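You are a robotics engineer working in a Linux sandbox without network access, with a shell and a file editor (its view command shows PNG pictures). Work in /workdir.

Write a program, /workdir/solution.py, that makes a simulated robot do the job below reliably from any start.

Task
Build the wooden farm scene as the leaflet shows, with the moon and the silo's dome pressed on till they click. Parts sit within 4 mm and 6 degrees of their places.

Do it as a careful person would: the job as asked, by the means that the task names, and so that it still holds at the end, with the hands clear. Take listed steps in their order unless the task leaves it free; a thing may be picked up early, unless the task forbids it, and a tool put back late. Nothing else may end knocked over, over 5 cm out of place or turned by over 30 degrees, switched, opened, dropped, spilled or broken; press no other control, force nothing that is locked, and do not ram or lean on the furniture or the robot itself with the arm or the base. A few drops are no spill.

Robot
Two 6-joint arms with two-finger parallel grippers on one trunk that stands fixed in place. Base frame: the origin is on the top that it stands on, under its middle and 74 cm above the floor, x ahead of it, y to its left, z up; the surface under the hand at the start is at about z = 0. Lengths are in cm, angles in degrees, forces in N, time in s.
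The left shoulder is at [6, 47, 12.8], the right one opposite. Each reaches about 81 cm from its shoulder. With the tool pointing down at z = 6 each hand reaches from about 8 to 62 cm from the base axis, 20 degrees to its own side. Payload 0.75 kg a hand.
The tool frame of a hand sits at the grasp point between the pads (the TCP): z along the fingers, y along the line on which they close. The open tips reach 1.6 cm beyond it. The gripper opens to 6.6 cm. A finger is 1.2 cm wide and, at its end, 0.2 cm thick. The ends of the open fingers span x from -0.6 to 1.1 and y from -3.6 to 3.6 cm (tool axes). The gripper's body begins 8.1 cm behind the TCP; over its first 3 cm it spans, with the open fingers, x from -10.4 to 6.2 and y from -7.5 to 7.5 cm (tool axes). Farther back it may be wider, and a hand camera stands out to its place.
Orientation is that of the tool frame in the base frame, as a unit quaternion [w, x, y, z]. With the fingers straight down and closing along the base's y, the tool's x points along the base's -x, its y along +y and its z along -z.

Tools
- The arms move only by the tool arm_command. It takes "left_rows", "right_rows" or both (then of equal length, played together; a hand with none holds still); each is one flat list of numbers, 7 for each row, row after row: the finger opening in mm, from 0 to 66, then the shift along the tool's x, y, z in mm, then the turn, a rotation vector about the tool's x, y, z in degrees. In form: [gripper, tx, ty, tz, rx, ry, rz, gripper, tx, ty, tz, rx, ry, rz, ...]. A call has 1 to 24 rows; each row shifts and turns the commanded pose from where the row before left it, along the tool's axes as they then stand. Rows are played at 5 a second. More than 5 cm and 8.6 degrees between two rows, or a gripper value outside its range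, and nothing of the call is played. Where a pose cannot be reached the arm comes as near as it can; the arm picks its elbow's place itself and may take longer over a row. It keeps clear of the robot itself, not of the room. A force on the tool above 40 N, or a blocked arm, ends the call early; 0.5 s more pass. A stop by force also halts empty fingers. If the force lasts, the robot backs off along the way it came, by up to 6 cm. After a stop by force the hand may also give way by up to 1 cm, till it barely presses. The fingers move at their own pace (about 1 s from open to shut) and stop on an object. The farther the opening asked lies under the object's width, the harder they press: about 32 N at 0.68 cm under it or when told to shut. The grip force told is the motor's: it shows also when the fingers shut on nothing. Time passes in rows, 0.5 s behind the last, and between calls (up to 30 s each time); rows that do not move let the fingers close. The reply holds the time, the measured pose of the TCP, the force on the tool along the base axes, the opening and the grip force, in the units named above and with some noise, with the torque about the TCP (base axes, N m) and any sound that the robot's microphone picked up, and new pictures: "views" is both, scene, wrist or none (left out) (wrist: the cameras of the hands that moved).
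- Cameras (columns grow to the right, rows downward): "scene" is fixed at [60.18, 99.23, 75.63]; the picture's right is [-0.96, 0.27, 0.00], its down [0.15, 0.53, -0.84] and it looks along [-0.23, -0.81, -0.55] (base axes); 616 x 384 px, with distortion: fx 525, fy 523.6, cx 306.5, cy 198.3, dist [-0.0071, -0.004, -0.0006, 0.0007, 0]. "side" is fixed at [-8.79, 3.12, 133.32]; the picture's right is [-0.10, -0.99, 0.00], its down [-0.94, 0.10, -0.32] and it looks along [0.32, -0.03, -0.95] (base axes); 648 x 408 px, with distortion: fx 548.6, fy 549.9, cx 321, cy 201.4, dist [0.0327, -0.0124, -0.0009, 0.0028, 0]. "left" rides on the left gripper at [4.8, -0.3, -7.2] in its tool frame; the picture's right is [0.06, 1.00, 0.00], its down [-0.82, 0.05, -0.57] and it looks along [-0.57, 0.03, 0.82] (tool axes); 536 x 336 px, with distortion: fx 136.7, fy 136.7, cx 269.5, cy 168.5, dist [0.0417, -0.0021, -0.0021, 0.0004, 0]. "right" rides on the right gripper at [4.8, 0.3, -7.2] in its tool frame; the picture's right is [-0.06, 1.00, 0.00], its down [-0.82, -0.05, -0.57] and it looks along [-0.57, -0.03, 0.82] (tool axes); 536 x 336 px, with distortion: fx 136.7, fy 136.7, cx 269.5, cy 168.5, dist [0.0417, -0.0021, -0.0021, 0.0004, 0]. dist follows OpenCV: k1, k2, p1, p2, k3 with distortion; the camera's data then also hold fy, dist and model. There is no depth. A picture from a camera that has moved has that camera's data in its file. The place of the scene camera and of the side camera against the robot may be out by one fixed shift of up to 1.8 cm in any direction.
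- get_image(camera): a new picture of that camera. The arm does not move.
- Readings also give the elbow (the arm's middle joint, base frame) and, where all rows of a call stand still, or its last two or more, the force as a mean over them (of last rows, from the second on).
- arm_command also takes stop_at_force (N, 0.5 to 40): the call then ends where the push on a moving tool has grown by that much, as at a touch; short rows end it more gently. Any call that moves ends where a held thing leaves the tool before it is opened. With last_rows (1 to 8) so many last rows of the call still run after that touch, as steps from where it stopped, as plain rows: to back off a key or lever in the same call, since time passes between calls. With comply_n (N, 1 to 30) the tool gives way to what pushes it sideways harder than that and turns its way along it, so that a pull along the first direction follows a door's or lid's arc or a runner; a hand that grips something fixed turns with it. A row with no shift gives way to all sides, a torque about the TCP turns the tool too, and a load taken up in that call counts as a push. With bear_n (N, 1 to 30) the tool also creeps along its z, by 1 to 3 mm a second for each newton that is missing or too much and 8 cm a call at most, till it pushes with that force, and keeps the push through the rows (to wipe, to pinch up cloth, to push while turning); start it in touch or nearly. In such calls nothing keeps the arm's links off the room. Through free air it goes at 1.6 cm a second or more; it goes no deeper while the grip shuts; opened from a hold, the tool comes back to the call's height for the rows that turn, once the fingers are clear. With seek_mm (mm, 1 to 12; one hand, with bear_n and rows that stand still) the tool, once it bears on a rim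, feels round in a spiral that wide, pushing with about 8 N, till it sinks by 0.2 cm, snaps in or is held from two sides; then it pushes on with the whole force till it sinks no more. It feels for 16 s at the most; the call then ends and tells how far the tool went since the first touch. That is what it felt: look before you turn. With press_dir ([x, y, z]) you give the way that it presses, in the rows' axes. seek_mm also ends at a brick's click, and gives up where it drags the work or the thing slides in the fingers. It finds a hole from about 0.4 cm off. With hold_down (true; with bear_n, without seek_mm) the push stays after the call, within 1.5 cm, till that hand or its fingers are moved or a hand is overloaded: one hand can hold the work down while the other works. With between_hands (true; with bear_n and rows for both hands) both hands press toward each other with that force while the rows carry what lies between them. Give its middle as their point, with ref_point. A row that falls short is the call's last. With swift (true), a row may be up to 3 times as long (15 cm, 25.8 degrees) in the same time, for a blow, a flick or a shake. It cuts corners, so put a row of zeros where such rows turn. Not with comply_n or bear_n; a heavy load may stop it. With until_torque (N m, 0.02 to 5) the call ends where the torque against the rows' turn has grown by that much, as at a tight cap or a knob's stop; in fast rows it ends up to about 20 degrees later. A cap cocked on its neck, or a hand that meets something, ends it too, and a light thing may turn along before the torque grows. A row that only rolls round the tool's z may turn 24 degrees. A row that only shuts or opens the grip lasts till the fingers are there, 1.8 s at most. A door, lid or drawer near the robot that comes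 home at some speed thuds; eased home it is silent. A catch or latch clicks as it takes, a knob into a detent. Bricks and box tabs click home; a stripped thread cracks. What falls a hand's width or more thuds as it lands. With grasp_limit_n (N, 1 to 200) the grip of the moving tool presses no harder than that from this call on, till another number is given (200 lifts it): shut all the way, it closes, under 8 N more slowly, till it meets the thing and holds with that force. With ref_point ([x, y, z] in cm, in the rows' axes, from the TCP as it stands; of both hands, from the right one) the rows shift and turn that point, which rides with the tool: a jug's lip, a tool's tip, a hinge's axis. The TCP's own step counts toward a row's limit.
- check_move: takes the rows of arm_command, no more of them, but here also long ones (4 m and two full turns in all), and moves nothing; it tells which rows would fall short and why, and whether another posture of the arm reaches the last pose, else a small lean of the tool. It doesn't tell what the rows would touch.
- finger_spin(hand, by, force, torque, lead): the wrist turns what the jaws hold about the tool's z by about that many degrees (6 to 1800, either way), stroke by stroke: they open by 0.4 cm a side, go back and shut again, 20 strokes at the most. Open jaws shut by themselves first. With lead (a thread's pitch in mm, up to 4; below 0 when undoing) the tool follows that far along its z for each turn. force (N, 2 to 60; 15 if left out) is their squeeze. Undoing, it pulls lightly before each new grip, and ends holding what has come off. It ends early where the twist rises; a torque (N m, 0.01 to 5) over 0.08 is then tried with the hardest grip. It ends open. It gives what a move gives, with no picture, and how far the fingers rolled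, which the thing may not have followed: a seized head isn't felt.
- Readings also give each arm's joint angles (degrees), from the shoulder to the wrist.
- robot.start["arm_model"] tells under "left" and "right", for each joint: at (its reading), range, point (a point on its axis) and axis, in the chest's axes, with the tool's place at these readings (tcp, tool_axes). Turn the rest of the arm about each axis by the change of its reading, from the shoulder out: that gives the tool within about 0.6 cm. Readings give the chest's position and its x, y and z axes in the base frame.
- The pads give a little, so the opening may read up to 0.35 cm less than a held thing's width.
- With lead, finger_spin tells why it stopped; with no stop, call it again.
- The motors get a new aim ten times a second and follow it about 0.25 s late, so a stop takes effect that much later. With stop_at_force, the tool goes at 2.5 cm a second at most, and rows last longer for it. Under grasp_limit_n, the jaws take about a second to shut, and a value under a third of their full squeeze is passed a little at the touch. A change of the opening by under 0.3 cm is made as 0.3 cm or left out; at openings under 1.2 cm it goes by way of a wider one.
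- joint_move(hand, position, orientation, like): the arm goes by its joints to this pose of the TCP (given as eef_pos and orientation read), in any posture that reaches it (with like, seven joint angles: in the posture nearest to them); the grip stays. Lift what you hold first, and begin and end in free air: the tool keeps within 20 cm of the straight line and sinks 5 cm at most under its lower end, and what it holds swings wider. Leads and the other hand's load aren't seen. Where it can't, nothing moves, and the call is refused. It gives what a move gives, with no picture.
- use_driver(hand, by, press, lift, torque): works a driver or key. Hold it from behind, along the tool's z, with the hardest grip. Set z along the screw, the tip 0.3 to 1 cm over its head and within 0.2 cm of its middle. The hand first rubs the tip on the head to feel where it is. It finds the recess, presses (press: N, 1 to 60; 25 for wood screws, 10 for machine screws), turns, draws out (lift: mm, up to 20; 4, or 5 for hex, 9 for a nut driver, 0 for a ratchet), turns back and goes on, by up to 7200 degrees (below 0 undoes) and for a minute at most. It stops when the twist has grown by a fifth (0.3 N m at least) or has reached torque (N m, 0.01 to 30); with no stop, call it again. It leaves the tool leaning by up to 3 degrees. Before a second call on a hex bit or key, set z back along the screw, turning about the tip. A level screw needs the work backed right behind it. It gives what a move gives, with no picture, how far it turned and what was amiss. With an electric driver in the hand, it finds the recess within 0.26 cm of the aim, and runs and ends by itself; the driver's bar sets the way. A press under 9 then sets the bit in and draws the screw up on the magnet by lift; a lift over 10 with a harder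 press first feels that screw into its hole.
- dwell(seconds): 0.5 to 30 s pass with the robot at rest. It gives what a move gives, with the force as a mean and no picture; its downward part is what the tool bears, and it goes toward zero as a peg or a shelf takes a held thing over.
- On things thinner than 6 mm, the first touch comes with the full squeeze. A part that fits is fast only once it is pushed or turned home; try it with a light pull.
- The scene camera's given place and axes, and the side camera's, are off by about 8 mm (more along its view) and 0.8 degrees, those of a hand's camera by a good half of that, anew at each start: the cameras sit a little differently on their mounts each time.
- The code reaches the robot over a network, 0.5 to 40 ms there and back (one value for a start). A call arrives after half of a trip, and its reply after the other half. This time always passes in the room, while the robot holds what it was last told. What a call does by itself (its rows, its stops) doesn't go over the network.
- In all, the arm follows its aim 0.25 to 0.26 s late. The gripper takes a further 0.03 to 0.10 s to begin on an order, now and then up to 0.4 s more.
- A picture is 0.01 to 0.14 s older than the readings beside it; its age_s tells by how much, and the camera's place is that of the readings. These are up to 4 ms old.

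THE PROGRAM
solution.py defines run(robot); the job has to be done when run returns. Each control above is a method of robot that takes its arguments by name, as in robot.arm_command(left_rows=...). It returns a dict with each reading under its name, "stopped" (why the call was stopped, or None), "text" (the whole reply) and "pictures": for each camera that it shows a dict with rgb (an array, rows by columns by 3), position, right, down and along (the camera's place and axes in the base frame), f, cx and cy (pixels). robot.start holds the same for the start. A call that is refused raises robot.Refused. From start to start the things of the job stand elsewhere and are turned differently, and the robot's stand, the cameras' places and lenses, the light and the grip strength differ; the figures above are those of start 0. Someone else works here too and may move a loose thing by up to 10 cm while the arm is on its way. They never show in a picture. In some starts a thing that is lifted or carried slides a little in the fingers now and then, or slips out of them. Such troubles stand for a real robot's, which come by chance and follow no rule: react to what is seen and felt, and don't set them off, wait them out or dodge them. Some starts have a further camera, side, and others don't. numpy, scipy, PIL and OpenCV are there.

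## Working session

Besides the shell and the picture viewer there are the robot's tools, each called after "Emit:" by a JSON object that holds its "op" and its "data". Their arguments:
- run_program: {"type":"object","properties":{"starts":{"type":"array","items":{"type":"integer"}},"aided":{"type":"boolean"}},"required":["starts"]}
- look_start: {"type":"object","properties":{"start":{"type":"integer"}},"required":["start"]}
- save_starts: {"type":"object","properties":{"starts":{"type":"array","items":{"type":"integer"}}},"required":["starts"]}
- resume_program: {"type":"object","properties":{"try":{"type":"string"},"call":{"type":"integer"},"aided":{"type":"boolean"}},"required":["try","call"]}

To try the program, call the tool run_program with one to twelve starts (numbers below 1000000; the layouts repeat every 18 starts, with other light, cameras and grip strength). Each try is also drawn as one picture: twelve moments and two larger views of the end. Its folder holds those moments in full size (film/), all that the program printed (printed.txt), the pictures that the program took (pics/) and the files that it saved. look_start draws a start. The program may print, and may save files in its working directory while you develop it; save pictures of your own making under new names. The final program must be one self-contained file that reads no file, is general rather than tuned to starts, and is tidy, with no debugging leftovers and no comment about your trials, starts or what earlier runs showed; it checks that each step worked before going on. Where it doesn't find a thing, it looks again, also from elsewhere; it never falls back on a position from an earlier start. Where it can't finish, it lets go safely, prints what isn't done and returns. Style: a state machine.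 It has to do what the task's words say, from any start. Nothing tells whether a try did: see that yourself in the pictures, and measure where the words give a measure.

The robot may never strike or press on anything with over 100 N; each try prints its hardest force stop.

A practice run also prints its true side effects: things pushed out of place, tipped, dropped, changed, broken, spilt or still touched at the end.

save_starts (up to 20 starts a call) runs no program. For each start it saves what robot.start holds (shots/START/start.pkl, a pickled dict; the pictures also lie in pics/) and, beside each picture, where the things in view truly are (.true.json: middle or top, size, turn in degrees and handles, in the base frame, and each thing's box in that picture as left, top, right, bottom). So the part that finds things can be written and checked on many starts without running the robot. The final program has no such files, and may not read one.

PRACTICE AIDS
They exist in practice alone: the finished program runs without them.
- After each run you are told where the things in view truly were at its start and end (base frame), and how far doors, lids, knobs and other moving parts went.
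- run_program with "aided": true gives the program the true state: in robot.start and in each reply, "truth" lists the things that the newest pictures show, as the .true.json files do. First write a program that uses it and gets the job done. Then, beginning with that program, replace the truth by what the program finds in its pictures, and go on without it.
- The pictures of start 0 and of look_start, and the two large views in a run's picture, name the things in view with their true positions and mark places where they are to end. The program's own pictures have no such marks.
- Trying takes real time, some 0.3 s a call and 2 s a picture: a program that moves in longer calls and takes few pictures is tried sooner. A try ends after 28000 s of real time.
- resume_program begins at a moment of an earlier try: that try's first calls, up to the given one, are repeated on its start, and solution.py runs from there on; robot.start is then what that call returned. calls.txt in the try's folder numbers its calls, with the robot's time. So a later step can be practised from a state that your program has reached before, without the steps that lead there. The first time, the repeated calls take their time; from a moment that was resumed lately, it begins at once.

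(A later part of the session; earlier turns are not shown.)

```bash
cd /workdir/dev; cat src/d_see.py
```

```text
# ---------------------------------------------------------------- seeing

# Each colour as the mean and the spread of log brightness, log red/green and log blue/green.
COLOURS = {
    "grass": ((4.55, -0.49, -0.74), (0.35, 0.09, 0.14)),
    "fir": ((3.95, -0.46, -0.72), (0.27, 0.14, 0.14)),
    "moss": ((4.15, -0.3, -0.74), (0.3, 0.12, 0.12)),
    "pine": ((3.97, -0.48, -0.45), (0.3, 0.18, 0.1)),
    "lime": ((4.35, 0.05, -1.28), (0.3, 0.07, 0.25)),
    "teal": ((4.3, -0.87, 0.0), (0.35, 0.3, 0.08)),
    "navy": ((3.8, 0.01, 0.28), (0.3, 0.07, 0.09)),
    "red": ((4.35, 1.0, -0.3), (0.4, 0.19, 0.12)),
    "maroon": ((4.27, 0.63, -0.33), (0.35, 0.11, 0.11)),
    "soil": ((4.1, 0.8, -0.42), (0.35, 0.18, 0.12)),
    "orange": ((4.45, 0.75, -0.85), (0.3, 0.14, 0.18)),
    "bark": ((3.7, 0.5, -0.5), (0.3, 0.18, 0.2)),
    "hole": ((3.8, -0.1, -0.6), (0.35, 0.25, 0.25)),
    "black": ((3.75, 0.06, -0.1), (0.3, 0.08, 0.1)),
    "slate": ((4.2, 0.02, -0.03), (0.22, 0.04, 0.06)),
    "grey": ((4.62, 0.04, -0.07), (0.33, 0.05, 0.07)),
    "white": ((5.1, 0.07, -0.16), (0.3, 0.05, 0.07)),
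    "cream": ((5.33, 0.04, -0.14), (0.25, 0.05, 0.07)),
    "sand": ((5.1, 0.19, -0.43), (0.25, 0.06, 0.07)),
    "wood": ((4.8, 0.25, -0.42), (0.4, 0.1, 0.14)),
    "mat": ((4.72, 0.195, -0.295), (0.25, 0.03, 0.04)),
    "table": ((5.12, 0.115, -0.245), (0.22, 0.022, 0.03)),
}

# The resemblance from which a part counts as found for want of a better match, and as plainly found.
LIKE, PLAIN = 0.45, 0.62


def likeness(tone, colour, distinct=False, shaded=False):
    """From 0 to 1, how much these tones look like colour: if distinct, rather than like the ground; if shaded, in any light."""
    def off(name):
        apart, spread = tone - COLOURS[name][0], np.array(COLOURS[name][1])
        if shaded:
            spread = spread + np.clip(-apart[..., :1], 0.1, 1) * [0.3, 0.06, 0.08]
        return ((apart / spread) ** 2).sum(-1)

    if colour not in COLOURS:
        return np.zeros(tone.shape[:-1])
    own = off(colour)
    alike = 1 / (1 + (own / 9) ** 3)
    return alike / (1 + np.exp(np.clip(own - np.minimum(off("mat"), off("table")) + 3, -40, 40) / 2)) if distinct else alike


class View:
    """A picture from a hand's camera; screens are the bodies of the robot that may hide things in it."""

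    def __init__(self, picture, place, screens, tint=0, slack=(0.04, 0.15)):
        self.pose, self.screens, self.slack = place, screens, slack
        self.focal = np.array([picture["f"], picture.get("fy", picture["f"])])
        self.middle = np.array([picture["cx"], picture["cy"]]) - 0.5
        self.bend = np.array(picture.get("dist", np.zeros(5)), float)
        rgb = np.float32(picture["rgb"])
        self.size = np.array(rgb.shape[1::-1])
        self.light = cv2.GaussianBlur((rgb / 255) ** 2, (0, 0), 0.5)
        r, g, b = np.moveaxis(np.log(cv2.GaussianBlur(rgb, (0, 0), 0.6) + 10), 2, 0)
        self.tone = np.float32(np.dstack([(r + g + b) / 3, r - g, b - g]) - tint)

    def project(self, points, place=None):
        local = apply(inv(self.pose if place is None else place), points)
        x, y = np.moveaxis(local[..., :2] / np.maximum(local[..., 2:], 0.01), -1, 0)
        k1, k2, p1, p2, k3 = self.bend
        far = np.maximum(1, np.hypot(x, y) / 3)
        x, y = x / far, y / far
        r = x * x + y * y
        grow = 1 + r * (k1 + r * (k2 + r * k3))
        return self.middle + self.focal * np.stack([x * grow + 2 * p1 * x * y + p2 * (r + 2 * x * x),
                                                    y * grow + p1 * (r + 2 * y * y) + 2 * p2 * x * y], -1)

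    def rays(self, pixels):
        flat = cv2.undistortPoints(((pixels - self.middle) / self.focal).reshape(-1, 1, 2), np.eye(3), self.bend)
        return unit(np.insert(flat.reshape(-1, 2), 2, 1, axis=1)) @ self.pose[:3, :3].T

    def inside(self, pixels, border=4):
        return ((pixels > border) & (pixels < self.size - 1 - border)).all(-1)

    def cover(self, bodies, grow=0.0):
        """The pixels in which these bodies lie."""
        rays = self.rays(np.dstack(np.meshgrid(*(np.arange(0.5, n, 2) for n in self.size))))
        hit = np.zeros(len(rays), bool)
        for shape, T in bodies:
            eye, local = apply(inv(T), self.pose[:3, 3]), rays @ T[:3, :3]
            for solid in shape.solids:
                hit |= np.isfinite(solid.entry(eye, local, grow))
        return cv2.resize(np.float32(hit).reshape(self.size[::-1] // 2), tuple(self.size)) > 0.5


def sample(image, pixels):
    return cv2.remap(image, np.float32(pixels), None, cv2.INTER_CUBIC, borderMode=cv2.BORDER_REPLICATE)


def distance(points, bodies):
    return np.min([solid.distance(apply(inv(T), points)) for shape, T in bodies for solid in shape.solids], 0)


def unhidden(eye, points, bodies, grow=0.08):
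    free = np.ones(len(points), bool)
    if len(points):
        middle = points.mean(0)
        way, size = middle - eye, norm(points - middle).max()
        for shape, T in bodies:
            to = apply(T, shape.centre) - eye
            if norm(to - way * np.clip(to @ way / (way @ way), 0, 1)) < shape.radius + size + 2 * grow:
                start, rays = apply(inv(T), eye), (points - eye) @ T[:3, :3]
                for solid in shape.solids:
                    free &= (1 - solid.entry(start, rays, grow)) * norm(rays) < 0.25
    return free


class Edges:
    """The edges of a shape that a camera at place should show, and what its picture has near them."""

    def __init__(self, view, place, shape, T, others, step=2):
        self.view, self.place = view, place
        eye = apply(inv(T), place[:3, 3])
        rays = shape.points - eye
        facing = (shape.normals * rays[:, None]).sum(2) < 0
        outline = facing[:, 0] != facing[:, 1]
        i = np.flatnonzero(outline | (facing[:, 0] & shape.marked))
        at = view.project(apply(T, shape.points[i]), place)
        along = (view.project(apply(T, shape.points[i] + 0.01 * shape.along[i]), place) - at) / 0.01
        keep = view.inside(at)
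        keep &= np.diff(np.floor(np.cumsum(norm(along) * shape.length[i] * keep) / step), prepend=0) > 0
        i, at, along = i[keep], at[keep], along[keep]
        self.world = apply(T, shape.points[i])
        keep = unhidden(place[:3, 3], self.world, view.screens, 0.15) & unhidden(place[:3, 3], self.world, others)
        for number, solid in enumerate(shape.solids):
            keep &= (shape.owner[i] == number) | (solid.entry(eye, rays[i], -0.005) > 0.995)
        i, self.at, self.world = i[keep], at[keep], self.world[keep]
        self.own, self.outline = shape.points[i], outline[i]
        onward = np.where(outline[i, None], shape.normals[i].sum(1), shape.inward[i, 1])
        across = unit(along[keep] @ [[0, 1], [-1, 0]])
        way = ((view.project(apply(T, self.own + 0.01 * onward), place) - self.at) * across).sum(1)
        self.across = across * np.where(way < 0, -1, 1)[:, None]
        self.before = shape.colours[i, 1 - facing[i, 0]]
        self.beyond = np.where(outline[i], "", shape.colours[i, 1])
        self.boldness = np.where(self.before == self.beyond, 0.25, 1)

    def evidence(self, steps, distinct=False):
        tone = sample(self.view.tone, self.at[:, None] + steps[:, None] * self.across[:, None])
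        found = np.zeros((2, *tone.shape[:2]))
        for side, colours in enumerate((self.before, self.beyond)):
            for colour in set(colours):
                found[side, colours == colour] = likeness(tone[colours == colour], colour, distinct, not distinct)
        return found

    def match_colour(self, reach):
        """Finds, across each edge, where the one colour gives way to the other."""
        steps = np.arange(-14.5, 15) * reach / 10
        before, beyond = self.evidence(steps, True)
        total = np.cumsum(np.pad(before - beyond, ((0, 0), (1, 0))), 1)
        drop = (2 * total[:, 5:-5] - total[:, :-10] - total[:, 10:]) / 5
        places = np.arange(-10, 11) * reach / 10
        best = (drop * np.exp(-0.3 * (places / reach) ** 2)).argmax(1)
        self.miss, self.weight = places[best], drop[np.arange(len(best)), best].clip(0, 1) ** 2

    def match_contrast(self, reach):
        """Finds, across each edge, the steepest change that has the right colour beside it."""
        steps = np.arange(-reach - 1.5, reach + 1.6, 0.5)
        line = self.at[:, None] + steps[:, None] * self.across[:, None]
        light = sum(sample(self.view.light, line + k * (self.across @ [[0, 1], [-1, 0]])[:, None]) for k in (-0.8, 0, 0.8)) / 3
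        shade = 255 * np.sqrt(light.clip(0))
        slope, contrast = norm(light[:, 3:] - light[:, :-3]), norm(shade[:, 4:-1] - shade[:, 1:-4])
        places = steps[1:-4] + 0.75
        (inner, _), (outer, beyond) = self.evidence(places - 1.5), self.evidence(places + 1.5)
        right = np.maximum(inner, beyond)
        right = np.where((self.before == self.beyond)[:, None], inner * beyond, right * (1 - 0.5 * outer * inner))
        peak = (slope[:, 1:-1] >= slope[:, 2:]) & (slope[:, 1:-1] > slope[:, :-2])
        merit = peak * np.sqrt(contrast) * (0.15 + right) * np.exp(-0.5 * (places / reach) ** 2)
        row, best = np.arange(len(merit)), merit.argmax(1)
        a, b, c = (slope[row, best + k] for k in range(3))
        self.miss = places[best] + 0.25 * np.clip((a - c) / (a - 2 * b + c - 1e-6), -1, 1)
        self.weight = peak[row, best] * np.clip((contrast[row, best] - 5) / 15, 0, 1) * np.clip(0.15 + 1.5 * right[row, best], 0, 1)

    def match(self, reach):
        self.miss = self.weight = np.zeros(len(self.at))
        if len(self.at):
            (self.match_colour if reach > 3 else self.match_contrast)(reach)
        return self

    @property
    def borne_out(self):
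        return (self.boldness * self.weight / (1 + (self.left / 0.8) ** 4)).sum()

    def rates(self):
        """The pixels across each edge for a cm along each base axis."""
        moved = self.view.project(self.world + 1e-3 * np.eye(3)[:, None], self.place)
        return ((moved - self.at) * self.across).sum(2).T / 1e-3


class Guess:
    """Where a shape is thought to be, and by how many cm and degrees that may be out in the axes of frame."""

    def __init__(self, shape, place, spread, frame=None):
        self.shape, self.first, self.change = shape, place, np.zeros(6)
        self.frame = shift(*place[:3, 3]) if frame is None else frame
        self.spread = np.array(spread) * [1, 1, 1, DEG, DEG, DEG] + 1e-6
        self.edges, self.doubt = [], self.spread

    @property
    def pose(self):
        return self.frame @ nudge(np.eye(4), self.change) @ inv(self.frame) @ self.first

    @property
    def expected(self):
        return sum(edges.boldness.sum() for edges in self.edges)

    @property
    def borne_out(self):
        return sum(edges.borne_out for edges in self.edges)

    @property
    def quality(self):
        """The share of the expected edges that the pictures bear out."""
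        return self.borne_out / (self.expected + 5)


def fit(views, guesses, others=(), reaches=(6, 3, 2, 1.5), step=2):
    """Moves the guesses, and the cameras within their slack, till the edges agree. Returns the cameras' poses."""
    spread = np.concatenate([g.spread for g in guesses] + [np.repeat(v.slack, 3) * [1, 1, 1, DEG, DEG, DEG] for v in views])
    state = np.concatenate([g.change for g in guesses] + [np.zeros(6 * len(views))])
    places = [view.pose for view in views]
    for reach in reaches:
        blocks, found = [], []
        for k, guess in enumerate(guesses):
            rest = [(g.shape, g.pose) for g in guesses if g is not guess] + list(others)
            guess.edges = [Edges(v, place, guess.shape, guess.pose, rest, step).match(reach) for v, place in zip(views, places)]
            pivot, axes = apply(guess.frame, guess.change[:3]), guess.frame[:3, :3]
            for m, edges in enumerate(guess.edges, len(guesses)):
                rates, block = edges.rates(), np.zeros((len(edges.at), len(state)))
                block[:, 6 * k:6 * k + 6] = np.hstack([rates @ axes, np.cross(edges.world - pivot, rates) @ axes])
                block[:, 6 * m:6 * m + 6] = -np.hstack([rates, np.cross(edges.world - edges.place[:3, 3], rates)])
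                blocks.append(block)
                found.append(edges)
        J, change = np.vstack(blocks), np.zeros(len(state))
        miss, weight = np.concatenate([e.miss for e in found]), np.concatenate([e.weight for e in found])
        for scale in np.maximum(0.4, reach * np.array([1, 0.7, 0.5, 0.35, 0.3])):
            trust = weight / (1 + ((miss - J @ change) / scale) ** 2) ** 2 / max(0.6, reach / 4) ** 2
            H = J.T @ (J * trust[:, None]) + np.diag(spread ** -2)
            change = np.linalg.solve(H, J.T @ (trust * miss) - state / spread ** 2)
        state = state + change
        for edges, block in zip(found, blocks):
            edges.left = edges.miss - block @ change
        doubt = np.sqrt(np.diag(np.linalg.inv(H))).reshape(-1, 6)
        for k, guess in enumerate(guesses):
            guess.change, guess.doubt = state[6 * k:6 * k + 6], doubt[k]
        places = [nudge(view.pose, d) for view, d in zip(views, state.reshape(-1, 6)[len(guesses):])]
    return places


def best_fit(views, shape, starts, spread, others, frame=None):
    """The best of the fits from these poses, by colour first or by contrast alone."""
    guesses = []
    for start, reaches in itertools.product(starts, ((3, 3, 2, 1.5), (8, 5, 3, 2, 1.5))):
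        guesses.append(Guess(shape, start, spread, shift(*apply(start, shape.centre)) if frame is None else frame))
        fit(views, guesses[-1:], others, reaches)
    return max(guesses, key=lambda guess: guess.quality)


def refind(part, views, others):
    """Fits a part near where it is thought to be, whichever way up it is: resting level, unless the views tell otherwise."""
    def merit(guess):
        sunk = max(0, -0.3 - apply(guess.pose, part.shape.corners)[:, 2].min())
        return guess.expected * (guess.quality - 0.3 - sunk + 0.02 * guess.pose[2, 2])

    free = max((best_fit(views, part.shape, [part.pose @ flip], (1, 1, 0.3, 5, 5, 10), others) for flip in part.flips), key=merit)
    if tilt_of(free.pose) > 8 or part.name in RACK or part.name in HOLES:
        return free
    flat = best_fit(views, part.shape, [level(free.pose, free.pose[2, 3])], (1, 1, 0.3, 0.4, 0.4, 10), others)
    return flat if flat.quality > free.quality - 0.04 else free


def green_patch(view):
    """The largest patch of grass at the plinth's height: its area, and its middle and turn as a pose."""
    cell = 0.25
    ground = np.insert(np.dstack(np.meshgrid(np.arange(5, 62, cell), np.arange(-40, 40, cell))), 2, DECK, axis=2)
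    pixels = view.project(ground)
    green = np.uint8(view.inside(pixels) & (likeness(sample(view.tone, pixels), "grass") > 0.5))
    green = cv2.morphologyEx(cv2.morphologyEx(green, cv2.MORPH_CLOSE, np.ones((5, 5))), cv2.MORPH_OPEN, np.ones((9, 9)))
    outlines = cv2.findContours(green, cv2.RETR_EXTERNAL, cv2.CHAIN_APPROX_SIMPLE)[0]
    if not outlines:
        return 0, None
    largest = max(outlines, key=cv2.contourArea)
    middle, _, angle = cv2.minAreaRect(largest)
    return cv2.contourArea(largest) * cell ** 2, shift(*(ground[0, 0, :2] + np.array(middle) * cell), DECK) @ turn(EZ, angle)


def sight_plinth(view, shape, expected=None):
    """Fits the plinth in a view whose own pose is doubtful. Returns the best guess, or None."""
    def attempt(place):
        guess = Guess(shape, place, np.zeros(6))
        fit([view], [guess], reaches=(30, 20, 12, 8, 5, 3, 2, 1.5), step=3)
        return guess

    view.slack = 2, 5
    best = None if expected is None else attempt(expected)
    if best is None or best.quality < 0.7:
        area, place = green_patch(view)
        if area > 60:
            best = max((attempt(place @ turn(EZ, 90 * k)) for k in range(4)), key=lambda guess: guess.quality)
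    return best if best and best.quality > 0.55 and best.expected > 100 else None


def colour_cast(sightings, plinth):
    """How far a camera's tones lie from the usual ones, judged on the plinth's grey disc and its path."""
    spots = [(*p, 0) for p in circle(*PEGS["silo"], 0.88, 8)] + [(-2.75, y, 0) for y in (-8.4, -7.9, -7.4, -6.9)]
    usual = np.array([(0.01, -0.05)] * 8 + [(0.19, -0.43)] * 4)
    casts = [sample(e.view.tone, e.view.project(apply(plinth, spots), e.place)[None])[0, :, 1:] - usual for e in sightings]
    return np.array([0, *np.median(np.vstack(casts), 0)])


def rests(part):
    """The poses in which a part lies still with its middle over the origin, the upright one first."""
    hulls = [ConvexHull(solid.corners) for solid in part.shape.solids]
    weight = np.average([solid.corners.mean(0) for solid in part.shape.solids], 0, [hull.volume for hull in hulls])
    planes = np.unique(ConvexHull(part.shape.corners).equations.round(4), axis=0)
    found, kinds = [], []
    for *down, offset in planes[np.argsort(planes[:, 2])]:
        under = weight - np.multiply(down, weight @ down + offset)
        down = np.array([np.hypot(*down[:2]), 0, down[2]] if part.round else down)
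        if (planes[:, :3] @ under + planes[:, 3]).max() < 0.01 and all(norm(down - other) > 0.4 for other in kinds):
            kinds.append(down)
            axis = np.cross(down, -EZ)
            T = pose(rot((unit(axis) if norm(axis) > 1e-3 else EY) * np.arccos(np.clip(-down[2], -1, 1))))
            found.append(shift(*-apply(T, part.shape.centre)[:2], -offset) @ T)
    return found


def showing(views, point, others, most=4):
    """Those of these views that show point from near by and from different sides."""
    ways = {v: v.pose[:3, 3] - point for v in views
            if v.inside(v.project(point), 8) and unhidden(v.pose[:3, 3], point[None], v.screens + others)[0]}
    chosen, taken = [], [EZ]
    while ways and len(chosen) < most:
        chosen.append(max(ways, key=lambda v: min(0.6, 0.1 + norm(unit(ways[v]) - taken).min()) / norm(ways[v]) ** 2))
        taken.append(unit(ways.pop(chosen[-1])))
    return chosen


def blots(views, colour, radius, points, most):
    """Those of these points at which the views best agree on a blot of this colour and size."""
    total, weights = np.zeros(len(points)), np.full(len(points), 0.5 / 35 ** 3)
    for view in views:
        sums = cv2.integral(likeness(view.tone, colour, True))
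        pixels, way = view.project(points), points - view.pose[:3, 3]
        half = np.sqrt(sum((view.project(points + radius * axis) - pixels) ** 2 for axis in np.eye(3)))

        def mean(scale):
            (a, b), (c, d) = (np.clip(pixels + k * scale * half + 0.5, 0, view.size).round().astype(int).T for k in (-1, 1))
            return (sums[d, c] - sums[b, c] - sums[d, a] + sums[b, a]) / np.maximum((c - a) * (d - b), 1)

        weight = view.inside(pixels) * unhidden(view.pose[:3, 3], points, view.screens, 0.3) / norm(way) ** 3
        total += weight * (mean(0.7) - mean(2))
        weights += weight
    merit, found = total / weights, []
    while len(found) < most and merit.max() > 0.05:
        found.append(merit.argmax())
        merit[norm(points - points[found[-1]]) < 2.5] = 0
    return found


def resemblance(guess, colour):
    """How well a fitted guess shows both its edges and its colour."""
    inner = []
    for e in guess.edges:
        own = e.at[e.outline & (e.before == colour)]
        if len(own):
            tones = sample(e.view.tone, (own + (own.mean(0) - own) * 0.35)[None])[0]
            inner.append((likeness(tones, colour) + likeness(tones, colour, shaded=True)) / 2)
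    return guess.quality * np.sqrt(np.concatenate(inner).mean()) if inner else 0


def front_evidence(part, views, others):
    """Above zero if a building shows its door or its bare back as its pose has them, below zero if it is turned round."""
    *spots, contrast = (np.array(entry) for entry in FRONTS[part.name])
    evidence = 0
    for view, (sign, T) in itertools.product(views, ((1, part.pose), (-1, part.pose @ turn(EZ, 180)))):
        eye, groups = view.pose[:3, 3], [apply(T, points) for points in spots]
        facing = unit(groups[0].mean(0) - eye) @ T[:3, 1]
        seen = [view.inside(view.project(points)) & unhidden(eye, points, view.screens + others) for points in groups]
        if facing > 0.25 and min(share.mean() for share in seen) > 0.35:
            mark, wall = (sample(view.tone, view.project(points[share])[None])[0].mean(0) for points, share in zip(groups, seen))
            evidence += sign * facing * np.clip((mark - wall) @ contrast / (contrast @ contrast) - 0.4, -0.4, 0.4)
    return evidence


def search(part, views, ground, others):
    """Looks for a part on these points of the ground. Returns its resemblance and its pose."""
    best = 0, None
    for number, rest in enumerate(rests(part)):
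        height = apply(rest, part.bulk.centre)[2]
        span = 1 if part.round and abs(rest[2, 2]) > 0.99 else 180 if number == 0 and part.name not in SLOTS else 360
        for k in blots(views, part.colour, np.median(part.bulk.high - part.bulk.low) / 2, ground + height * EZ, 4 if number else 7):
            near = showing(views, ground[k] + height * EZ, others)
            guesses = [Guess(part.shape, shift(*ground[k]) @ turn(EZ, yaw) @ shift(*-apply(rest, part.bulk.centre)[:2]) @ rest,
                             (1, 1, 0.3, 4, 4, 15), shift(*ground[k]) @ shift(z=height)) for yaw in range(0, span, 30)]
            for guess in guesses if near else ():
                fit(near, [guess], others, (5, 3, 3), 3)
            for guess in sorted(guesses, key=lambda g: -g.quality)[:2] if near else ():
                fit(near, [guess], others, (3, 2, 2, 1.5))
                sunk = max(0, -0.4 - apply(guess.pose, part.shape.corners)[:, 2].min())
                if distance(apply(guess.pose, [part.bulk.centre]), others) > 0:
                    best = max(best, (resemblance(guess, part.colour) - 0.06 * bool(number) - sunk, guess.pose), key=lambda b: b[0])
        if best[0] > PLAIN:
            break
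    return best


def sight_rack(views, parts, others):
    """Finds the row of holders by the boards that stand in them. Returns the best guess."""
    cell, low = 0.5, np.array([0, -60])
    ground = np.mgrid[0:150, 0:240].transpose(1, 2, 0) * cell + low
    origins, yaws = ground[40:120:2, 30:210:2].reshape(-1, 2), np.arange(0, 360, 6)
    merit, filled = np.zeros((len(yaws), len(origins))), Shape()
    for name, at in RACK.items():
        filled.join(parts[name].shape, shift(*at, MAT))
    for name, height, span in (("sky", 12.5, (-10, 10)), ("wide hill", 7.5, (-10, 10)),
                               ("green hill", 4.5, (-4.5, 2)), ("ploughed hill", 4.2, (-2.5, 4.5))):
        seen = []
        for view in views:
            pixels = view.project(np.insert(ground, 2, height, axis=2))
            seen.append(view.inside(pixels) * likeness(sample(view.tone, pixels), parts[name].colour))
        seen = np.log(np.mean(seen, 0) + 0.1)
        for (k, yaw), x in itertools.product(enumerate(yaws), np.linspace(*span, 7)):
            i, j = ((origins + apply(turn(EZ, yaw), (RACK[name][0] + x, RACK[name][1], 0))[:2] - low) / cell).round().astype(int).T
            merit[k] += seen[i, j]
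    k, i = np.unravel_index(merit.argmax(), merit.shape)
    guess = Guess(filled.done(), shift(*origins[i]) @ turn(EZ, yaws[k]), (2, 2, 0.1, 0.1, 0.1, 6))
    fit(views, [guess], others, (10, 6, 4, 3, 2, 1.5), 3)
    return guess
```

```bash
cd /workdir/dev; cat src/e_rig.py src/f_plan.py
```

```text
# ---------------------------------------------------------------- moving and looking

class Setback(Exception):
    """A step did not work; the job may try it again."""


def camera_pose(picture):
    u, _, v = np.linalg.svd(np.array([picture["right"], picture["down"], picture["along"]]).T)
    return pose(u @ v, picture["position"])


def heading(azimuth, slant):
    """A direction that leans by slant from straight down toward azimuth."""
    return turn(EZ, azimuth)[:3, :3] @ turn(EY, -slant)[:3, :3] @ -EZ


SIGHT = turn(EY, -10)
GAZES = np.array([turn(EZ, azimuth) @ turn(EY, 180 - slant) @ turn(EZ, roll) for slant in (0, 15, 30, 42, 54, 66, 78, 90)
                  for azimuth in range(0, 360, 15 if slant > 20 else 45 if slant else 360) for roll in range(0, 360, 20)])


class Rig:
    """The two arms, their cameras and the ways to move them. surroundings() lists what stands about."""

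    def __init__(self, robot, surroundings):
        self.robot, self.surroundings = robot, surroundings
        self.arms = {hand: Arm(hand, robot.start) for hand in HANDS}
        self.heard = False
        for hand, arm in self.arms.items():
            arm.mount = arm.given_mount = inv(arm.told) @ camera_pose(robot.start["pictures"][hand])
            arm.tint = np.zeros(3)
            robot.joint_move(hand=hand, position=robot.start[hand + "_eef_pos"], orientation=robot.start[hand + "_orientation"])

    def other(self, arm):
        return self.arms[OTHER[arm.hand]]

    def obstacles(self, arm):
        other = self.other(arm)
        return Obstacles(self.surroundings() + other.bodies(hold=other.carried))

    def command(self, arm, rows, **options):
        """Plays rows; tells whether all of them were played as given."""
        reply = self.robot.arm_command(**{arm.hand + "_rows": [float(v) for row in rows for v in row]}, **options)
        self.heard |= "snap" in reply["text"]
        for each in self.arms.values():
            each.read(reply)
        whole = not (reply["stopped"] or "out of reach" in reply["text"] or "bear_n" in options)
        if not whole:
            arm.take_aim(arm.motors)
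            arm.meant = arm.q
        return whole

    def play(self, arm, aims, pace=3.5, rest=1, **options):
        """Leads the motors through these aims, with at most pace cm to a row."""
        rows, passed = [], []
        for start, end in zip([arm.aim] + aims, aims):
            count, excess = 0, 1.1
            while excess > 1:
                count = int(count * excess) + 1
                joints = np.linspace(start, end, count + 1)
                poses = [arm.frames(q)[-1] for q in joints]
                steps = np.array([gap(inv(a) @ b, np.eye(4)) for a, b in zip(poses, poses[1:])])
                excess = max(norm(steps[:, :3]).max(), norm(steps[:, 3:]).max() / (2.3 * DEG), np.abs(end - start).max() / count / 3) / pace
            rows += [[10 * arm.opening, *(10 * step[:3]), *(step[3:] / DEG)] for step in steps]
            passed += list(joints[1:])
        rows += [[10 * arm.opening, 0, 0, 0, 0, 0, 0]] * rest
        passed += [passed[-1] if passed else arm.aim] * rest
        for k in range(0, len(rows), 24):
            for aim in passed[k:k + 24]:
                arm.take_aim(aim)
            if not self.command(arm, rows[k:k + 24], **options):
                return False
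        return True

    def follow(self, arm, path, blind=False, pace=3.5, rest=0):
        """Leads the joints along path, allowing for sag and friction; if blind, the lag that they have is not made up for."""
        start = arm.meant if blind else arm.q
        sag, drag, aims = arm.aim - arm.drag - start, arm.drag, []
        for a, b in zip([start, *path], path):
            drag, before = np.where(np.abs(b - a) > 0.04 + 0.15 * arm.friction, arm.friction * np.sign(b - a), drag), drag
            aims += [q + sag + drag for q in ((a, b) if np.abs(drag - before).max() > 0.3 else (b,))]
        arm.meant = path[-1]
        if not self.play(arm, aims, pace, rest):
            raise Setback(f"the {arm.hand} arm was stopped on its way")

    def steer(self, arm, tool, blind=False, pace=1.0, rest=0):
        """Moves the tool straight to this pose."""
        start = arm.frames(arm.meant if blind else arm.q)[-1]
        way = gap(tool, start)
        count = int(max(norm(way[:3]), 15 * norm(way[3:])) / pace) + 1
        poses = np.array([nudge(start, way * (k + 1) / count) for k in range(count)])
        if not arm.reaches(poses):
            raise Setback(f"the {arm.hand} arm cannot reach there")
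        self.follow(arm, arm.solve(poses, within=False), blind, pace + 1, rest)

    def relax(self, arm):
        """Takes back the part of the aim that only presses."""
        self.play(arm, [arm.aim - arm.meant + arm.q], rest=0)
        arm.meant = arm.q

    def grip(self, arm, opening, **options):
        """Moves the fingers, and waits till they are still."""
        opening = float(np.clip(opening, 0, WIDEST))
        if opening != arm.opening:
            arm.opening = opening
            for _ in range(4):
                before = arm.width
                self.play(arm, [], rest=2, **options)
                if abs(arm.width - before) < 0.03:
                    break

    def travel(self, arm, goal, first=True):
        """Takes the arm through free air to these joints, if need be after parking the idle arm; tells whether there was a way."""
        if np.isnan(goal).any():
            return False
        obstacles, other = self.obstacles(arm), self.other(arm)
        path = route(arm, goal, obstacles, ROOM) or route(arm, goal, obstacles, 0.6 * ROOM)
        if not path and first and not other.load and not other.parked and self.travel(other, PARKED, False):
            note("NB parked other")
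            return self.travel(arm, goal, False)
        if not path: note("NB hard route", arm.hand)
        path = path or route(arm, goal, obstacles, 0.6 * ROOM, 1) or route(arm, goal, obstacles, 0.4 * ROOM, 2)
        if not path:
            return False
        last = ([arm.q] + path)[-2] - goal
        self.follow(arm, path[:-1] + [goal + last * min(0.5, 5 / (norm(last * REACH_PER_DEGREE) + 1e-6))], rest=1)
        self.follow(arm, [goal], pace=1.5, rest=2)
        return True

    def park(self, arm):
        if not arm.parked and not self.travel(arm, PARKED):
            raise Setback(f"the {arm.hand} arm has no way out")
        if not arm.load:
            self.grip(arm, WIDEST)

    def view(self, arm, picture=None):
        picture = picture or self.robot.get_image(camera=arm.hand)["pictures"][arm.hand]
        screens = arm.bodies()[:2] + self.other(arm).bodies()
        return View(picture, arm.tool @ arm.mount, screens, arm.tint)

    def face(self, arm, target, way, distance, roll=None, shown=None, also=(), room=3.0):
        """Brings the camera to where it sees target from about this way and distance; tells whether it could.

        shown(eye) may give the share of the subject that is in sight; also are further bodies to keep clear of.
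        """
        ranges = np.repeat([1, 1.25, 1.6], len(GAZES))
        tools = np.tile(GAZES @ inv(SIGHT), (3, 1, 1))
        sights = np.tile(GAZES[:, :3, 2], (3, 1))
        eyes = target - sights * distance * ranges[:, None]
        tools[:, :3, 3] = eyes - tools[:, :3, :3] @ arm.mount[:3, 3]
        joints = arm.solve(tools)
        cost = strain(joints) + 2 * np.log(ranges) + 3 * norm(sights - unit(way)) ** 2 + norm(joints - arm.q) / 400
        if roll is not None:
            cost += ((joints[:, 5] - roll) / 60) ** 2
        other = self.other(arm)
        obstacles = Obstacles(self.surroundings() + other.bodies(hold=other.carried) + list(also))
        options, seen = [], {}
        for k in np.argsort(cost):
            if not np.isfinite(cost[k]) or (len(options) >= 4 and cost[k] > sorted(options)[3][0]):
                break
            key = tuple(eyes[k].round())
            if key not in seen:
                seen[key] = shown(eyes[k]) if shown else 1
            if seen[key] > 0.2 and obstacles.clearance(arm.bodies(joints[k], WIDEST), room, room) >= room:
                options.append((cost[k] + 4 * (1 - seen[key]), k))
        arrived = any(self.travel(arm, joints[k]) for _, k in sorted(options)[:4])
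        if arrived:
            self.grip(arm, WIDEST)
        return arrived


def calibrate(arms, sightings, plinth):
    """Finds the joint offsets, the camera mounts and the plinth's pose that fit all sightings (arm, read joints, edges).

    Returns the plinth's pose and each sighting's typical miss in pixels.
    """
    spread = np.array(([3] * 6 + [0.4] * 3 + [0.5 * DEG] * 3) * 2 + [10, 10, 0.1, 0.1 * DEG, 0.1 * DEG, 20 * DEG])
    plinth = level(plinth, DECK)

    def misses(x):
        x = x * spread
        for arm, own in zip(arms, x[:24].reshape(2, 12)):
            arm.offsets, arm.mount = own[:6], nudge(arm.given_mount, own[6:])
        place = nudge(plinth, x[24:])
        return [((e.view.project(apply(place, e.own), arm.frames(read + arm.offsets)[-1] @ arm.mount) - e.at) * e.across).sum(1) - e.miss
                for arm, read, e in sightings]

    weights = 0.5 * np.concatenate([np.sqrt(e.weight * (np.abs(e.left) < 0.8)) for _, _, e in sightings])
    x = least_squares(lambda x: np.concatenate([np.concatenate(misses(x)) * weights, x]), np.zeros(30), method="lm", ftol=1e-4).x
    return nudge(plinth, (x * spread)[24:]), np.array([np.median(np.abs(miss)) for miss in misses(x)])


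# ---------------------------------------------------------------- choosing grasps

STAND_OFF, LIFT = 5.0, 3.5 * EZ
Way = namedtuple("Way", "cost take put between aside", defaults=((), False))
Hold = namedtuple("Hold", "arm grasp")
MEETINGS = np.array([shift(x, y, z) @ turn(EZ, yaw) @ turn(EY, lean) for lean in (0, 30, -30, 60, -60, 90, -90)
                     for x, z in ((24, 22), (30, 28)) for y in (0, 8, -8) for yaw in range(0, 360, 20)])


class Grasp:
    """A way to hold a part; tool is the tool's pose in the part's axes."""

    def __init__(self, tool, pinch, cost=0.0):
        self.tool, self.pinch, self.width, self.cost = tool, pinch, pinch[2], cost


def squared(hold, former):
    """The hold nearest to this one that the former can become by sliding and turning between the pads."""
    x, _, z, _, pitch, _ = gap(hold @ inv(former), np.eye(4))
    return shift(x, 0, z) @ turn(EY, pitch / DEG) @ former


def hand_bodies(tool, width):
    return [(FINGERS[side], tool @ shift(y=side * width / 2)) for side in FINGERS] + [(PALM, tool)]


def grasps(part, pinches=None):
    found, itself = [], Obstacles([(part.shape, np.eye(4))])
    for pinch, slant, ahead in itertools.product(pinches or part.pinches, range(-171, 181, 9), (0.3, 0.75, 1.2)):
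        point, axis, _ = pinch
        for closing in (axis, -axis) if len(part.turns) == 1 else (axis,):
            inward = EY if axis[2] else -EZ
            tool = pose(np.array([np.cross(closing, inward), closing, inward]).T, point) @ turn(EY, slant) @ shift(-0.25, 0, -ahead)
            pad = apply(tool, [(0.25, 0, z) for z in np.arange(TIP, -0.8, -0.1)])
            bite = 0.1 * sum(solid.distance(pad - (point @ axis) * axis * (not axis[2])) < 0 for solid in part.shape.solids).sum()
            lever = norm((point - part.shape.centre)[:2])
            if itself.clearance([(PALM, tool)], 0.5) >= 0.5:
                found.append(Grasp(tool, pinch, 1.6 / bite - 0.66 + 0.5 * min(2, (slant / 60) ** 2) + 0.06 * lever))
    return found


class Stance:
    """An arm at a part: the part's pose, how wide the fingers may open there, and how awkward it is."""

    def __init__(self, arm, grasp, place, obstacles, lift):
        self.arm, self.grasp, self.place, self.tool = arm, grasp, place, place @ grasp.tool
        self.cost, self.opening = np.inf, None
        backed = arm.solve(np.array([self.tool @ shift(z=-back) for back in (0, 1.5, 3, STAND_OFF)]))
        lifted = arm.solve(np.array([shift(*lift * share) @ self.tool for share in (0.5, 1)]))
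        effort, room, elbow_room = strain(np.vstack([backed, lifted])).max(), 1.5, 3.0
        for spare in (0.5, 1.2, 2.2) if np.isfinite(effort) else ():
            opening = min(WIDEST, grasp.width + spare)
            for q, width in zip([*backed, *lifted], [opening] * 4 + [grasp.width] * 2 * (spare == 0.5)):
                links = arm.bodies(q, width)
                room = obstacles.clearance(links[:2], room, 0)
                if room > 0 and spare == 0.5:
                    elbow_room = obstacles.clearance(links[2:], elbow_room, 0.3)
                if room <= 0 or elbow_room <= 0.3:
                    return
            cost = effort + 0.3 / (room + 0.1) + 0.6 / elbow_room + 0.5 / spare
            if cost < self.cost:
                self.cost, self.opening = cost, opening


class Station:
    """The poses, all equally good, in which a part may be taken or set down, and the best stance for each grasp."""

    def __init__(self, places, obstacles, lift):
        self.places, self.obstacles, self.lift = np.reshape(places, (-1, 4, 4)), obstacles, np.array(lift)
        self.known, self.special = {}, {}

    def efforts(self, arm, grasp):
        return strain(arm.solve(self.places @ grasp.tool)) + 0.61

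    def stance(self, arm, grasp):
        if (arm, grasp) not in self.known:
            best, efforts = None, self.efforts(arm, grasp)
            for k in np.argsort(efforts)[:14]:
                if efforts[k] < (best.cost - 0.1 if best else np.inf):
                    stance = Stance(arm, grasp, self.places[k], self.special.get(arm, self.obstacles), self.lift)
                    if stance.cost < (best.cost if best else np.inf):
                        best = stance
            self.known[arm, grasp] = best
        return self.known[arm, grasp]


def carries(arms, options, stations, most=1):
    """The best ways to serve all these stations with one arm and one grasp, as (cost, stances)."""
    hopes = [(grasp.cost + sum(s.efforts(arm, grasp).min(initial=np.inf) for s in stations), arm, grasp) for arm in arms for grasp in options]
    found = []
    for hope, arm, grasp in sorted(hopes, key=lambda h: h[0]):
        if hope >= (found[most - 1][0] - 0.05 * len(found) / most if len(found) >= most else np.inf):
            break
        stances = list(itertools.takewhile(bool, (station.stance(arm, grasp) for station in stations)))
        if len(stances) == len(stations):
            found = sorted(found + [(grasp.cost + sum(s.cost for s in stances), stances)], key=lambda f: f[0])
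    return found[:most]


def towing(arms, path, obstacles):
    """The arm and the grasp on the plinth that get farthest along this path, and how far that is."""
    options = []
    for arm, tips, side, slant in itertools.product(arms, PLINTH_GRIPS, (0, 180), range(-30, 31, 10)):
        grasp = tips @ turn(EZ, side) @ turn(EY, 180 + slant) @ shift(-0.3, 0, -TIP)
        efforts = []
        for place in path:
            joints = arm.solve(np.array([place @ grasp @ shift(z=-back) for back in (0, STAND_OFF)]))
            if strain(joints).max() > 1 or obstacles.clearance(arm.bodies(joints[0], WIDEST), 1) < 1:
                break
            efforts.append(strain(joints).max())
        options.append((len(efforts) - max(efforts, default=0) - abs(slant) / 10, arm, grasp, len(efforts)))
    return max(options, key=lambda option: option[0])[1:]


def relay(takes, puts, places, obstacles, in_air):
    """The best change from one of the grasps that take a part to one that puts it, at one of these poses.

    In the air one hand passes it to the other. Returns [(cost, the four stances)], or [].
    """
    def apart(a, b):
        still = Obstacles(hand_bodies(a.tool, a.width))
        return all(still.clearance(hand_bodies(b.tool @ shift(z=-back), b.width + 1.2), 0.3, 0.25) > 0.25 for back in (0, 2.5, STAND_OFF))

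    def effort(stance):
        tools = places @ stance.grasp.tool
        both = sum(strain(stance.arm.solve(tools @ shift(z=-back))) for back in (0, STAND_OFF))
        return np.where(in_air | (tools[:, 2, 2] < -0.3), both / 2, np.inf)

    @functools.cache
    def there(own, k, other):
        helper = other.arm.bodies(other.arm.solve(places[k] @ other.grasp.tool, within=False), other.grasp.width) if other else []
        return Stance(own.arm, own.grasp, places[k], obstacles.plus(helper), LIFT * (not in_air))

    places, best, tried = np.array(places).reshape(-1, 4, 4), [], 0
    efforts = {stance: effort(stance) for _, (stance,) in takes + puts}
    pairs = [(a + b + (efforts[take] + efforts[put]).min(initial=np.inf), a + b, take, put)
             for a, (take,) in takes for b, (put,) in puts if take.arm is not put.arm or not in_air]
    for hope, cost, take, put in sorted(pairs, key=lambda pair: pair[0]):
        if hope + 1.7 + tried / 100 >= (best[0][0] if best else np.inf) or tried > 3000:
            break
        if in_air and not (apart(take.grasp, put.grasp) and apart(put.grasp, take.grasp)):
            continue
        both = efforts[take] + efforts[put]
        for k in np.argsort(both, kind="stable")[:min(25, np.isfinite(both).sum())]:
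            middle = there(take, k, in_air and put), there(put, k, in_air and take)
            total, tried = cost + middle[0].cost + middle[1].cost, tried + 1
            if total < (best[0][0] if best else np.inf):
                best = [(total, [take, *middle, put])]
            if total < hope + 1.9:
                break
    return best
```

```bash
cd /workdir/dev; cat src/b_kit.py
```

```text
class Body:
    play = 0.1, 0.1, 0.1, 0.5, 0.5, 3

    def __init__(self, shape, place=None):
        self.shape, self.pose = shape, place

    @property
    def centre(self):
        return apply(self.pose, self.shape.centre)


# ---------------------------------------------------------------- the kit
# In a part's own axes x runs to the right, y to the back and z up from its lowest point.

MAT, DECK, BOARD, TAB, HOLE = 0.6, 3.2, 0.6, 1.2, 1.2
SLOTS = {"sky": (0, 7.8, 12), "wide hill": (0, 5.3, 9.6), "green hill": (-5.5, 3.2, 6), "ploughed hill": (5.5, 3.2, 4.8),
         "cow": (0, -7.2, 2.2), "left fence": (-7.5, -7.6, 3.6), "right fence": (7.5, -7.6, 3.6)}
RACK = {"sky": (0, 7.5), "wide hill": (0, 0), "green hill": (-6.5, -6.5), "ploughed hill": (6.5, -6.5),
        "cow": (0, -19.5), "left fence": (-6, -13), "right fence": (5, -13)}
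HOLES = {"tall fir": (10, 0.6), "left fir": (-10, -4.6), "right fir": (10, -4.6), "autumn tree": (1.2, -3.6)}
PEGS = {"barn": (-6.2, -0.8), "house": (5.2, -1.4), "silo": (-1.2, 0.5)}
CLICKING = "moon", "dome"
# Spots on the doors and windows, spots on the wall beside them, and how the tones of the two differ.
FRONTS = {"house": ([(x, -1.6, z) for x in (-1.15, 1.15) for z in (1.25, 2.85)] + [(0, -1.6, 1)],
                    [(x, -1.6, 2.05) for x in (-1.15, 1.15)] + [(x, -1.6, 3.65) for x in (-1.15, 0, 1.15)] + [(0, -1.6, 2.85)],
                    (-1.0, 0.15, 0)),
          "barn": ([(x, -1.8, 1.42 + slope * x) for x in np.linspace(-1, 1, 7) for slope in (-1.06, 1.06)],
                   [(x, -1.8, z) for x in (-1.9, 1.9) for z in (0.7, 1.5, 2.3, 3.1)], (0.15, -0.4, 0))}
# The fingers can hold the plinth between its back edge and the slot of either small hill.
PLINTH_GRIPS, PLINTH_SPAN = [shift(x, 6.36, -0.8) for x in (-4.5, 5.2)], 5.67
MOON_PEG = shift(3.5, -BOARD / 2, 12.25) @ turn(EX, 90)


def front(depth):
    return shift(y=-depth / 2) @ turn(EX, 90)


def plinth_shape():
    """The plinth, with its origin in the middle of its top."""
    shape, top = Shape().box(24, 18.4, MAT - DECK, 0, "wood", top="grass"), np.eye(4)
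    for x, y, length in SLOTS.values():
        shape.paint(rectangle(x, y, length + 0.06, BOARD + 0.06), top, "hole", "grass")
    for x, y in HOLES.values():
        shape.paint(circle(x, y, 0.43, 12), top, "hole", "grass")
    shape.paint(rectangle(*PEGS["barn"], 5, 3.6), top, "red", "grass").box(1, 1, 0, 1.1, "wood", PEGS["barn"])
    shape.paint(rectangle(*PEGS["house"], 4.2, 3.2), top, "white", "grass").box(1, 1, 0, 1.1, "wood", PEGS["house"])
    shape.paint(circle(*PEGS["silo"], 1.3), top, "grey", "grass")
    shape.lathe([(0.4, 0), (0.4, 0.95), (0.3, 1.1)], "wood", shift(*PEGS["silo"]), 12)
    return shape.paint([(-6.62, -2.65), (-5.99, -4.88), (-3.55, -6.83), (-3.31, -9.2), (-2.08, -9.2), (-2.4, -6.22),
                        (-4.94, -4.19), (-5.37, -2.65)], top, "sand", "grass").done()


def rack_shape():
    """The holders on the mat, with the origin on the table under the wide hill's."""
    shape = Shape()
    for name, at in RACK.items():
        shape.box(SLOTS[name][2] + 1.3, 2, MAT, MAT + TAB, "wood", at)
    for at in ((47, 6), (53, 6), (59, 6), (63.5, -0.5)):
        shape.box(2.4, 2.4, MAT, MAT + TAB, "wood", at)
    return shape.done()


def table_things():
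    """The mat, and the room to leave for the leaflet, the walls and the kit's bag, in the rack's axes."""
    mat = Shape().box(80, 34, -2, MAT, "mat", (27, -6.6))
    leaflet = Shape().loft([[(x, 13, 0), (x, 30, 0), (x, 28.6, 27)] for x in (1, 53)], "white")
    leaflet.box(10, 120, 0, 80, "white", (97, -20)).box(150, 10, 0, 80, "white", (25, 38))
    leaflet.box(30, 70, 0, 7, "white", (-50, 0)).box(30, 24, 0, 30, "white", (-60, 22))
    bag = Shape().loft([[(*p, z) for p in circle(81, y, r, 10)] for y, r, z in ((-1.5, 11, 0), (-1, 9.5, 4), (1, 5.5, 13))], "grey")
    return mat.done(5), leaflet.done(20), bag.done(20)


def fixtures():
    """The table, the mast and the room that the robot keeps free round the arms' feet, in the base frame."""
    shapes = [Shape().box(110, 170, -5, 0, "table", (35, 0)), Shape().lathe([(6, 0), (6, 70)], "black", sides=8)]
    half = [(11.1, -5.5), (11.1, 5.5), (6, 10.6), (-6, 10.6)]
    for side in (-47, 47):
        shapes.append(Shape().loft([[(k * x, k * y, z) for k in (1, -1) for x, y in half] for z in (0, 9.4)], "black", shift(6, side)))
    return [(shape.done(50), np.eye(4)) for shape in shapes]


def board_shape(name, colour, width, top, pieces=1):
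    shape = Shape().slab(rectangle(0, TAB / 2, SLOTS[name][2], TAB), BOARD, colour)
    cuts = np.linspace(-width / 2, width / 2, pieces + 1)
    for left, right in zip(cuts, cuts[1:]):
        crest = [(x, top(x)) for x in np.linspace(right, left, 12 // pieces + 2)]
        shape.slab([(left, TAB), (right, TAB)] + crest, BOARD, colour)
    return shape


def fence_shape():
    shape = Shape().slab(rectangle(0, TAB / 2, 3.6, TAB), BOARD, "white")
    for x in np.linspace(-2.4, 2.4, 5):
        shape.slab([(x - 0.6, TAB), (x + 0.6, TAB), (x + 0.6, 3.3), (x, 4), (x - 0.6, 3.3)], BOARD, "white")
    return shape


def cow_shape():
    shape = Shape().slab([(-1.36, TAB), (1.77, TAB), (1.77, 3.65), (1.59, 4.13), (-0.93, 4.13), (-1.48, 3.17)], BOARD, "black")
    shape.slab([(-1.48, 3.17), (-0.93, 4.13), (-1.42, 4.7), (-2.25, 4.33), (-2.5, 3.72)], BOARD, "black")
    for spot in ((-0.62, 2.98, 0.43), (0.68, 3.25, 0.54)):
        shape.paint(circle(*spot, 12), front(BOARD), "white", "black")
    shape.paint(rectangle(0.1, 1.3, 1.9, 2.2), front(BOARD + 0.05), "moss", "black")
    return shape.slab(rectangle(0, TAB / 2, 2.2, TAB), BOARD, "black")


def socket(shape, colour, square):
    """Adds the hole under a part."""
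    return shape.paint(rectangle(0, 0, 1.06, 1.06) if square else circle(0, 0, 0.42, 12), turn(EX, 180), "black", colour)


def building_shape(width, depth, height, colour):
    return socket(Shape().box(width, depth, 0, height, colour).box(1, 1, height, height + 0.8, "wood"), colour, True)


def tree_shape(crown, colour):
    return Shape().lathe([(0.33, 0), (0.4, 0.1), (0.4, crown[0][1])], "bark", sides=12).lathe(crown, colour, sides=16)


def fir_shape(height, colour):
    upper = zip((1.14, 1.07, 0.95, 0.83, 0.6, 0.35, 0.06), np.linspace(3.3, height, 7))
    return tree_shape([(0.6, 2), (0.8, 2.3), (1.08, 2.7), *upper], colour)


def ball(radius, middle, lowest):
    return [(radius * np.cos(a), middle + radius * np.sin(a)) for a in np.arange(lowest, 90, 14) * DEG]


class Part(Body):
    """A piece of the kit.

    seat is its place on the piece that carries it, which it reaches along its own -z over depth.
    It is the same after 1/turns of a full turn, and looks much the same after each of its flips.
    pinches are (point, axis, width) for the fingers.
    """

    def __init__(self, name, shape, carrier, seat, depth, turns, pinches):
        super().__init__(shape.done())
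        self.name, self.carrier, self.seat, self.depth, self.pinches = name, carrier, seat, depth, pinches
        self.kind = name.replace("left ", "").replace("right ", "")
        self.turns = np.array([turn(EZ, 360 * k / turns) for k in range(turns)])
        self.round = turns > 4
        number = np.argmax([np.prod(solid.high - solid.low) for solid in shape.solids])
        self.bulk = shape.solids[number]
        self.colour = next(colour for _, _, colour, owner in shape.faces if owner == number)
        flips = 4 if name == "barn" else 2 if name in (*PEGS, "moon") else 1
        self.flips = [shift(*self.bulk.centre) @ turn(EX, 360 * k / flips) @ shift(*-self.bulk.centre) for k in range(flips)]
        self.seated = self.clicked = False
        if name in SLOTS or name in HOLES:
            self.play = 0.15, 0.15, 0.1, 3, 3 if name in HOLES else 0.3, 1

    @property
    def goal(self):
        under = self.carrier
        return (under.goal if isinstance(under, Part) and not under.seated else under.pose) @ self.seat

    @property
    def misfit(self):
        """By how many cm and degrees the part is off its place."""
        off = inv(self.goal) @ self.pose
        turned = tilt_of(off) if self.round else min(norm(rotvec(off @ T)) for T in self.turns) / DEG
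        return norm(apply(off, self.shape.centre) - self.shape.centre), turned

    @property
    def perched(self):
        """Whether this is the dome, sitting on its peg and ready to be pressed."""
        x, y, z = apply(inv(self.goal) @ self.pose, self.shape.centre) - self.shape.centre
        return self.name == "dome" and np.hypot(x, y) < 0.35 and z < 0.6

    @property
    def twisted(self):
        """Whether this is a roof whose play, added to that of its building, has turned it too far on the plinth."""
        return "roof" in self.name and abs(wrap(yaw_of(self.pose) - yaw_of(self.carrier.carrier.pose), 180)) > 4

    @property
    def sits_right(self):
        away, askew = self.misfit
        if self.name in CLICKING:
            return self.clicked and away < 0.8
        return away < 0.4 and (inv(self.goal) @ self.pose)[2, 3] < 0.3 and askew < 5.5 and not self.twisted


def kit(plinth):
    """The parts in the order of the leaflet."""
    parts = {}

    def add(name, shape, seat, depth, turns, pinches, on=None):
        parts[name] = Part(name, shape, parts[on] if on else plinth, seat, depth, turns, pinches)

    def flat(name, shape, spots, turns=1):
        add(name, shape, shift(*SLOTS[name][:2], -TAB), TAB, turns, [((x, 0, z), EY, BOARD) for x, z in spots])

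    def across(width, depth, *heights):
        return [((0, 0, z), axis, size) for z in heights for axis, size in ((EX, width), (EY, depth))]

    def tree(name, shape, height, width):
        add(name, shape, shift(*HOLES[name], -HOLE), HOLE, 24, [((0, 0, height), EY, width)])

    sky = board_shape("sky", "navy", 21, lambda x: 15.5 - 2.2 * (x / 10.5) ** 2)
    flat("sky", sky.lathe([(0.4, 0), (0.4, 0.7)], "wood", MOON_PEG, 12), [(0, 13.8), (-2, 13.7), (-4, 13.5), (8.5, 12.5)])
    add("moon", socket(Shape().lathe([(1.7, 0), (1.7, 1.1), (1.64, 1.22)], "cream"), "cream", False), MOON_PEG, 0.7, 24,
        [((0, 0, z), EY, 3.4) for z in (0.65, 0.85)], "sky")
    flat("wide hill", board_shape("wide hill", "lime", 21, lambda x: 8.5 - 0.9 * np.sin(x / 4), 4),
         [(-9.3, 7.9), (-8.7, 7.6), (-9.1, 6.8), (9.2, 6.8), (-1, 7.4)])
    flat("ploughed hill", board_shape("ploughed hill", "soil", 10, lambda x: 5.5 - 2.8 * ((x - 5) / 10) ** 2),
         [(4.2, 4.7), (3.9, 4.4), (4, 3.7), (0.5, 3.7), (-2, 2.8)])
    flat("green hill", board_shape("green hill", "pine", 10, lambda x: 6.1 - 3.2 * ((x + 5) / 10) ** 2),
         [(-4.2, 5.3), (-3.9, 5), (-4, 4.2), (-0.5, 4.2), (2.5, 2.9)])
    add("house", building_shape(4.2, 3.2, 4, "white"), shift(*PEGS["house"]), 1.1, 1, across(4.2, 3.2, 2.6))
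    add("silo", socket(Shape().lathe([(1.3, 0), (1.3, 6)], "grey").lathe([(0.4, 6), (0.4, 6.7)], "wood", sides=12), "grey", False),
        shift(*PEGS["silo"]), 1.1, 24, [((0, 0, 4.6), EY, 2.6)])
    add("barn", building_shape(5, 3.6, 3.6, "red"), shift(*PEGS["barn"]), 1.1, 1, across(5, 3.6, 2.3))
    add("house roof", Shape().slab([(-2.4, 0), (2.4, 0), (2.4, 0.9), (0, 2.9), (-2.4, 0.9)], 3.6, "slate"),
        shift(z=4), 0.8, 2, [((0, 0, 1.3), EY, 3.6)], "house")
    add("dome", Shape().lathe([(1.45, 0)] + ball(1.45, 0.85, 0), "teal"), shift(z=6), 0.7, 24,
        [((0, 0, 0.7), EY, 2.9)], "silo")
    gambrel = [(-2.8, 0), (2.8, 0), (2.8, 0.9), (1.75, 2.25), (0, 2.9), (-1.75, 2.25), (-2.8, 0.9)]
    add("barn roof", Shape().slab(gambrel, 4, "maroon"), shift(z=3.6), 0.8, 2, [((0, 0, 1.4), EY, 4)], "barn")
    tree("tall fir", fir_shape(8.8, "pine"), 3.4, 2.25)
    tree("left fir", fir_shape(6.8, "fir"), 3.3, 2.25)
    tree("right fir", fir_shape(6.8, "fir"), 3.3, 2.25)
    tree("autumn tree", tree_shape(ball(1.4, 4, -70), "orange"), 4, 2.8)
    flat("cow", cow_shape(), [(0.1, 2.9)])
    flat("left fence", fence_shape(), [(0, 2.6)], 2)
    flat("right fence", fence_shape(), [(0, 2.6)], 2)
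    return parts
```

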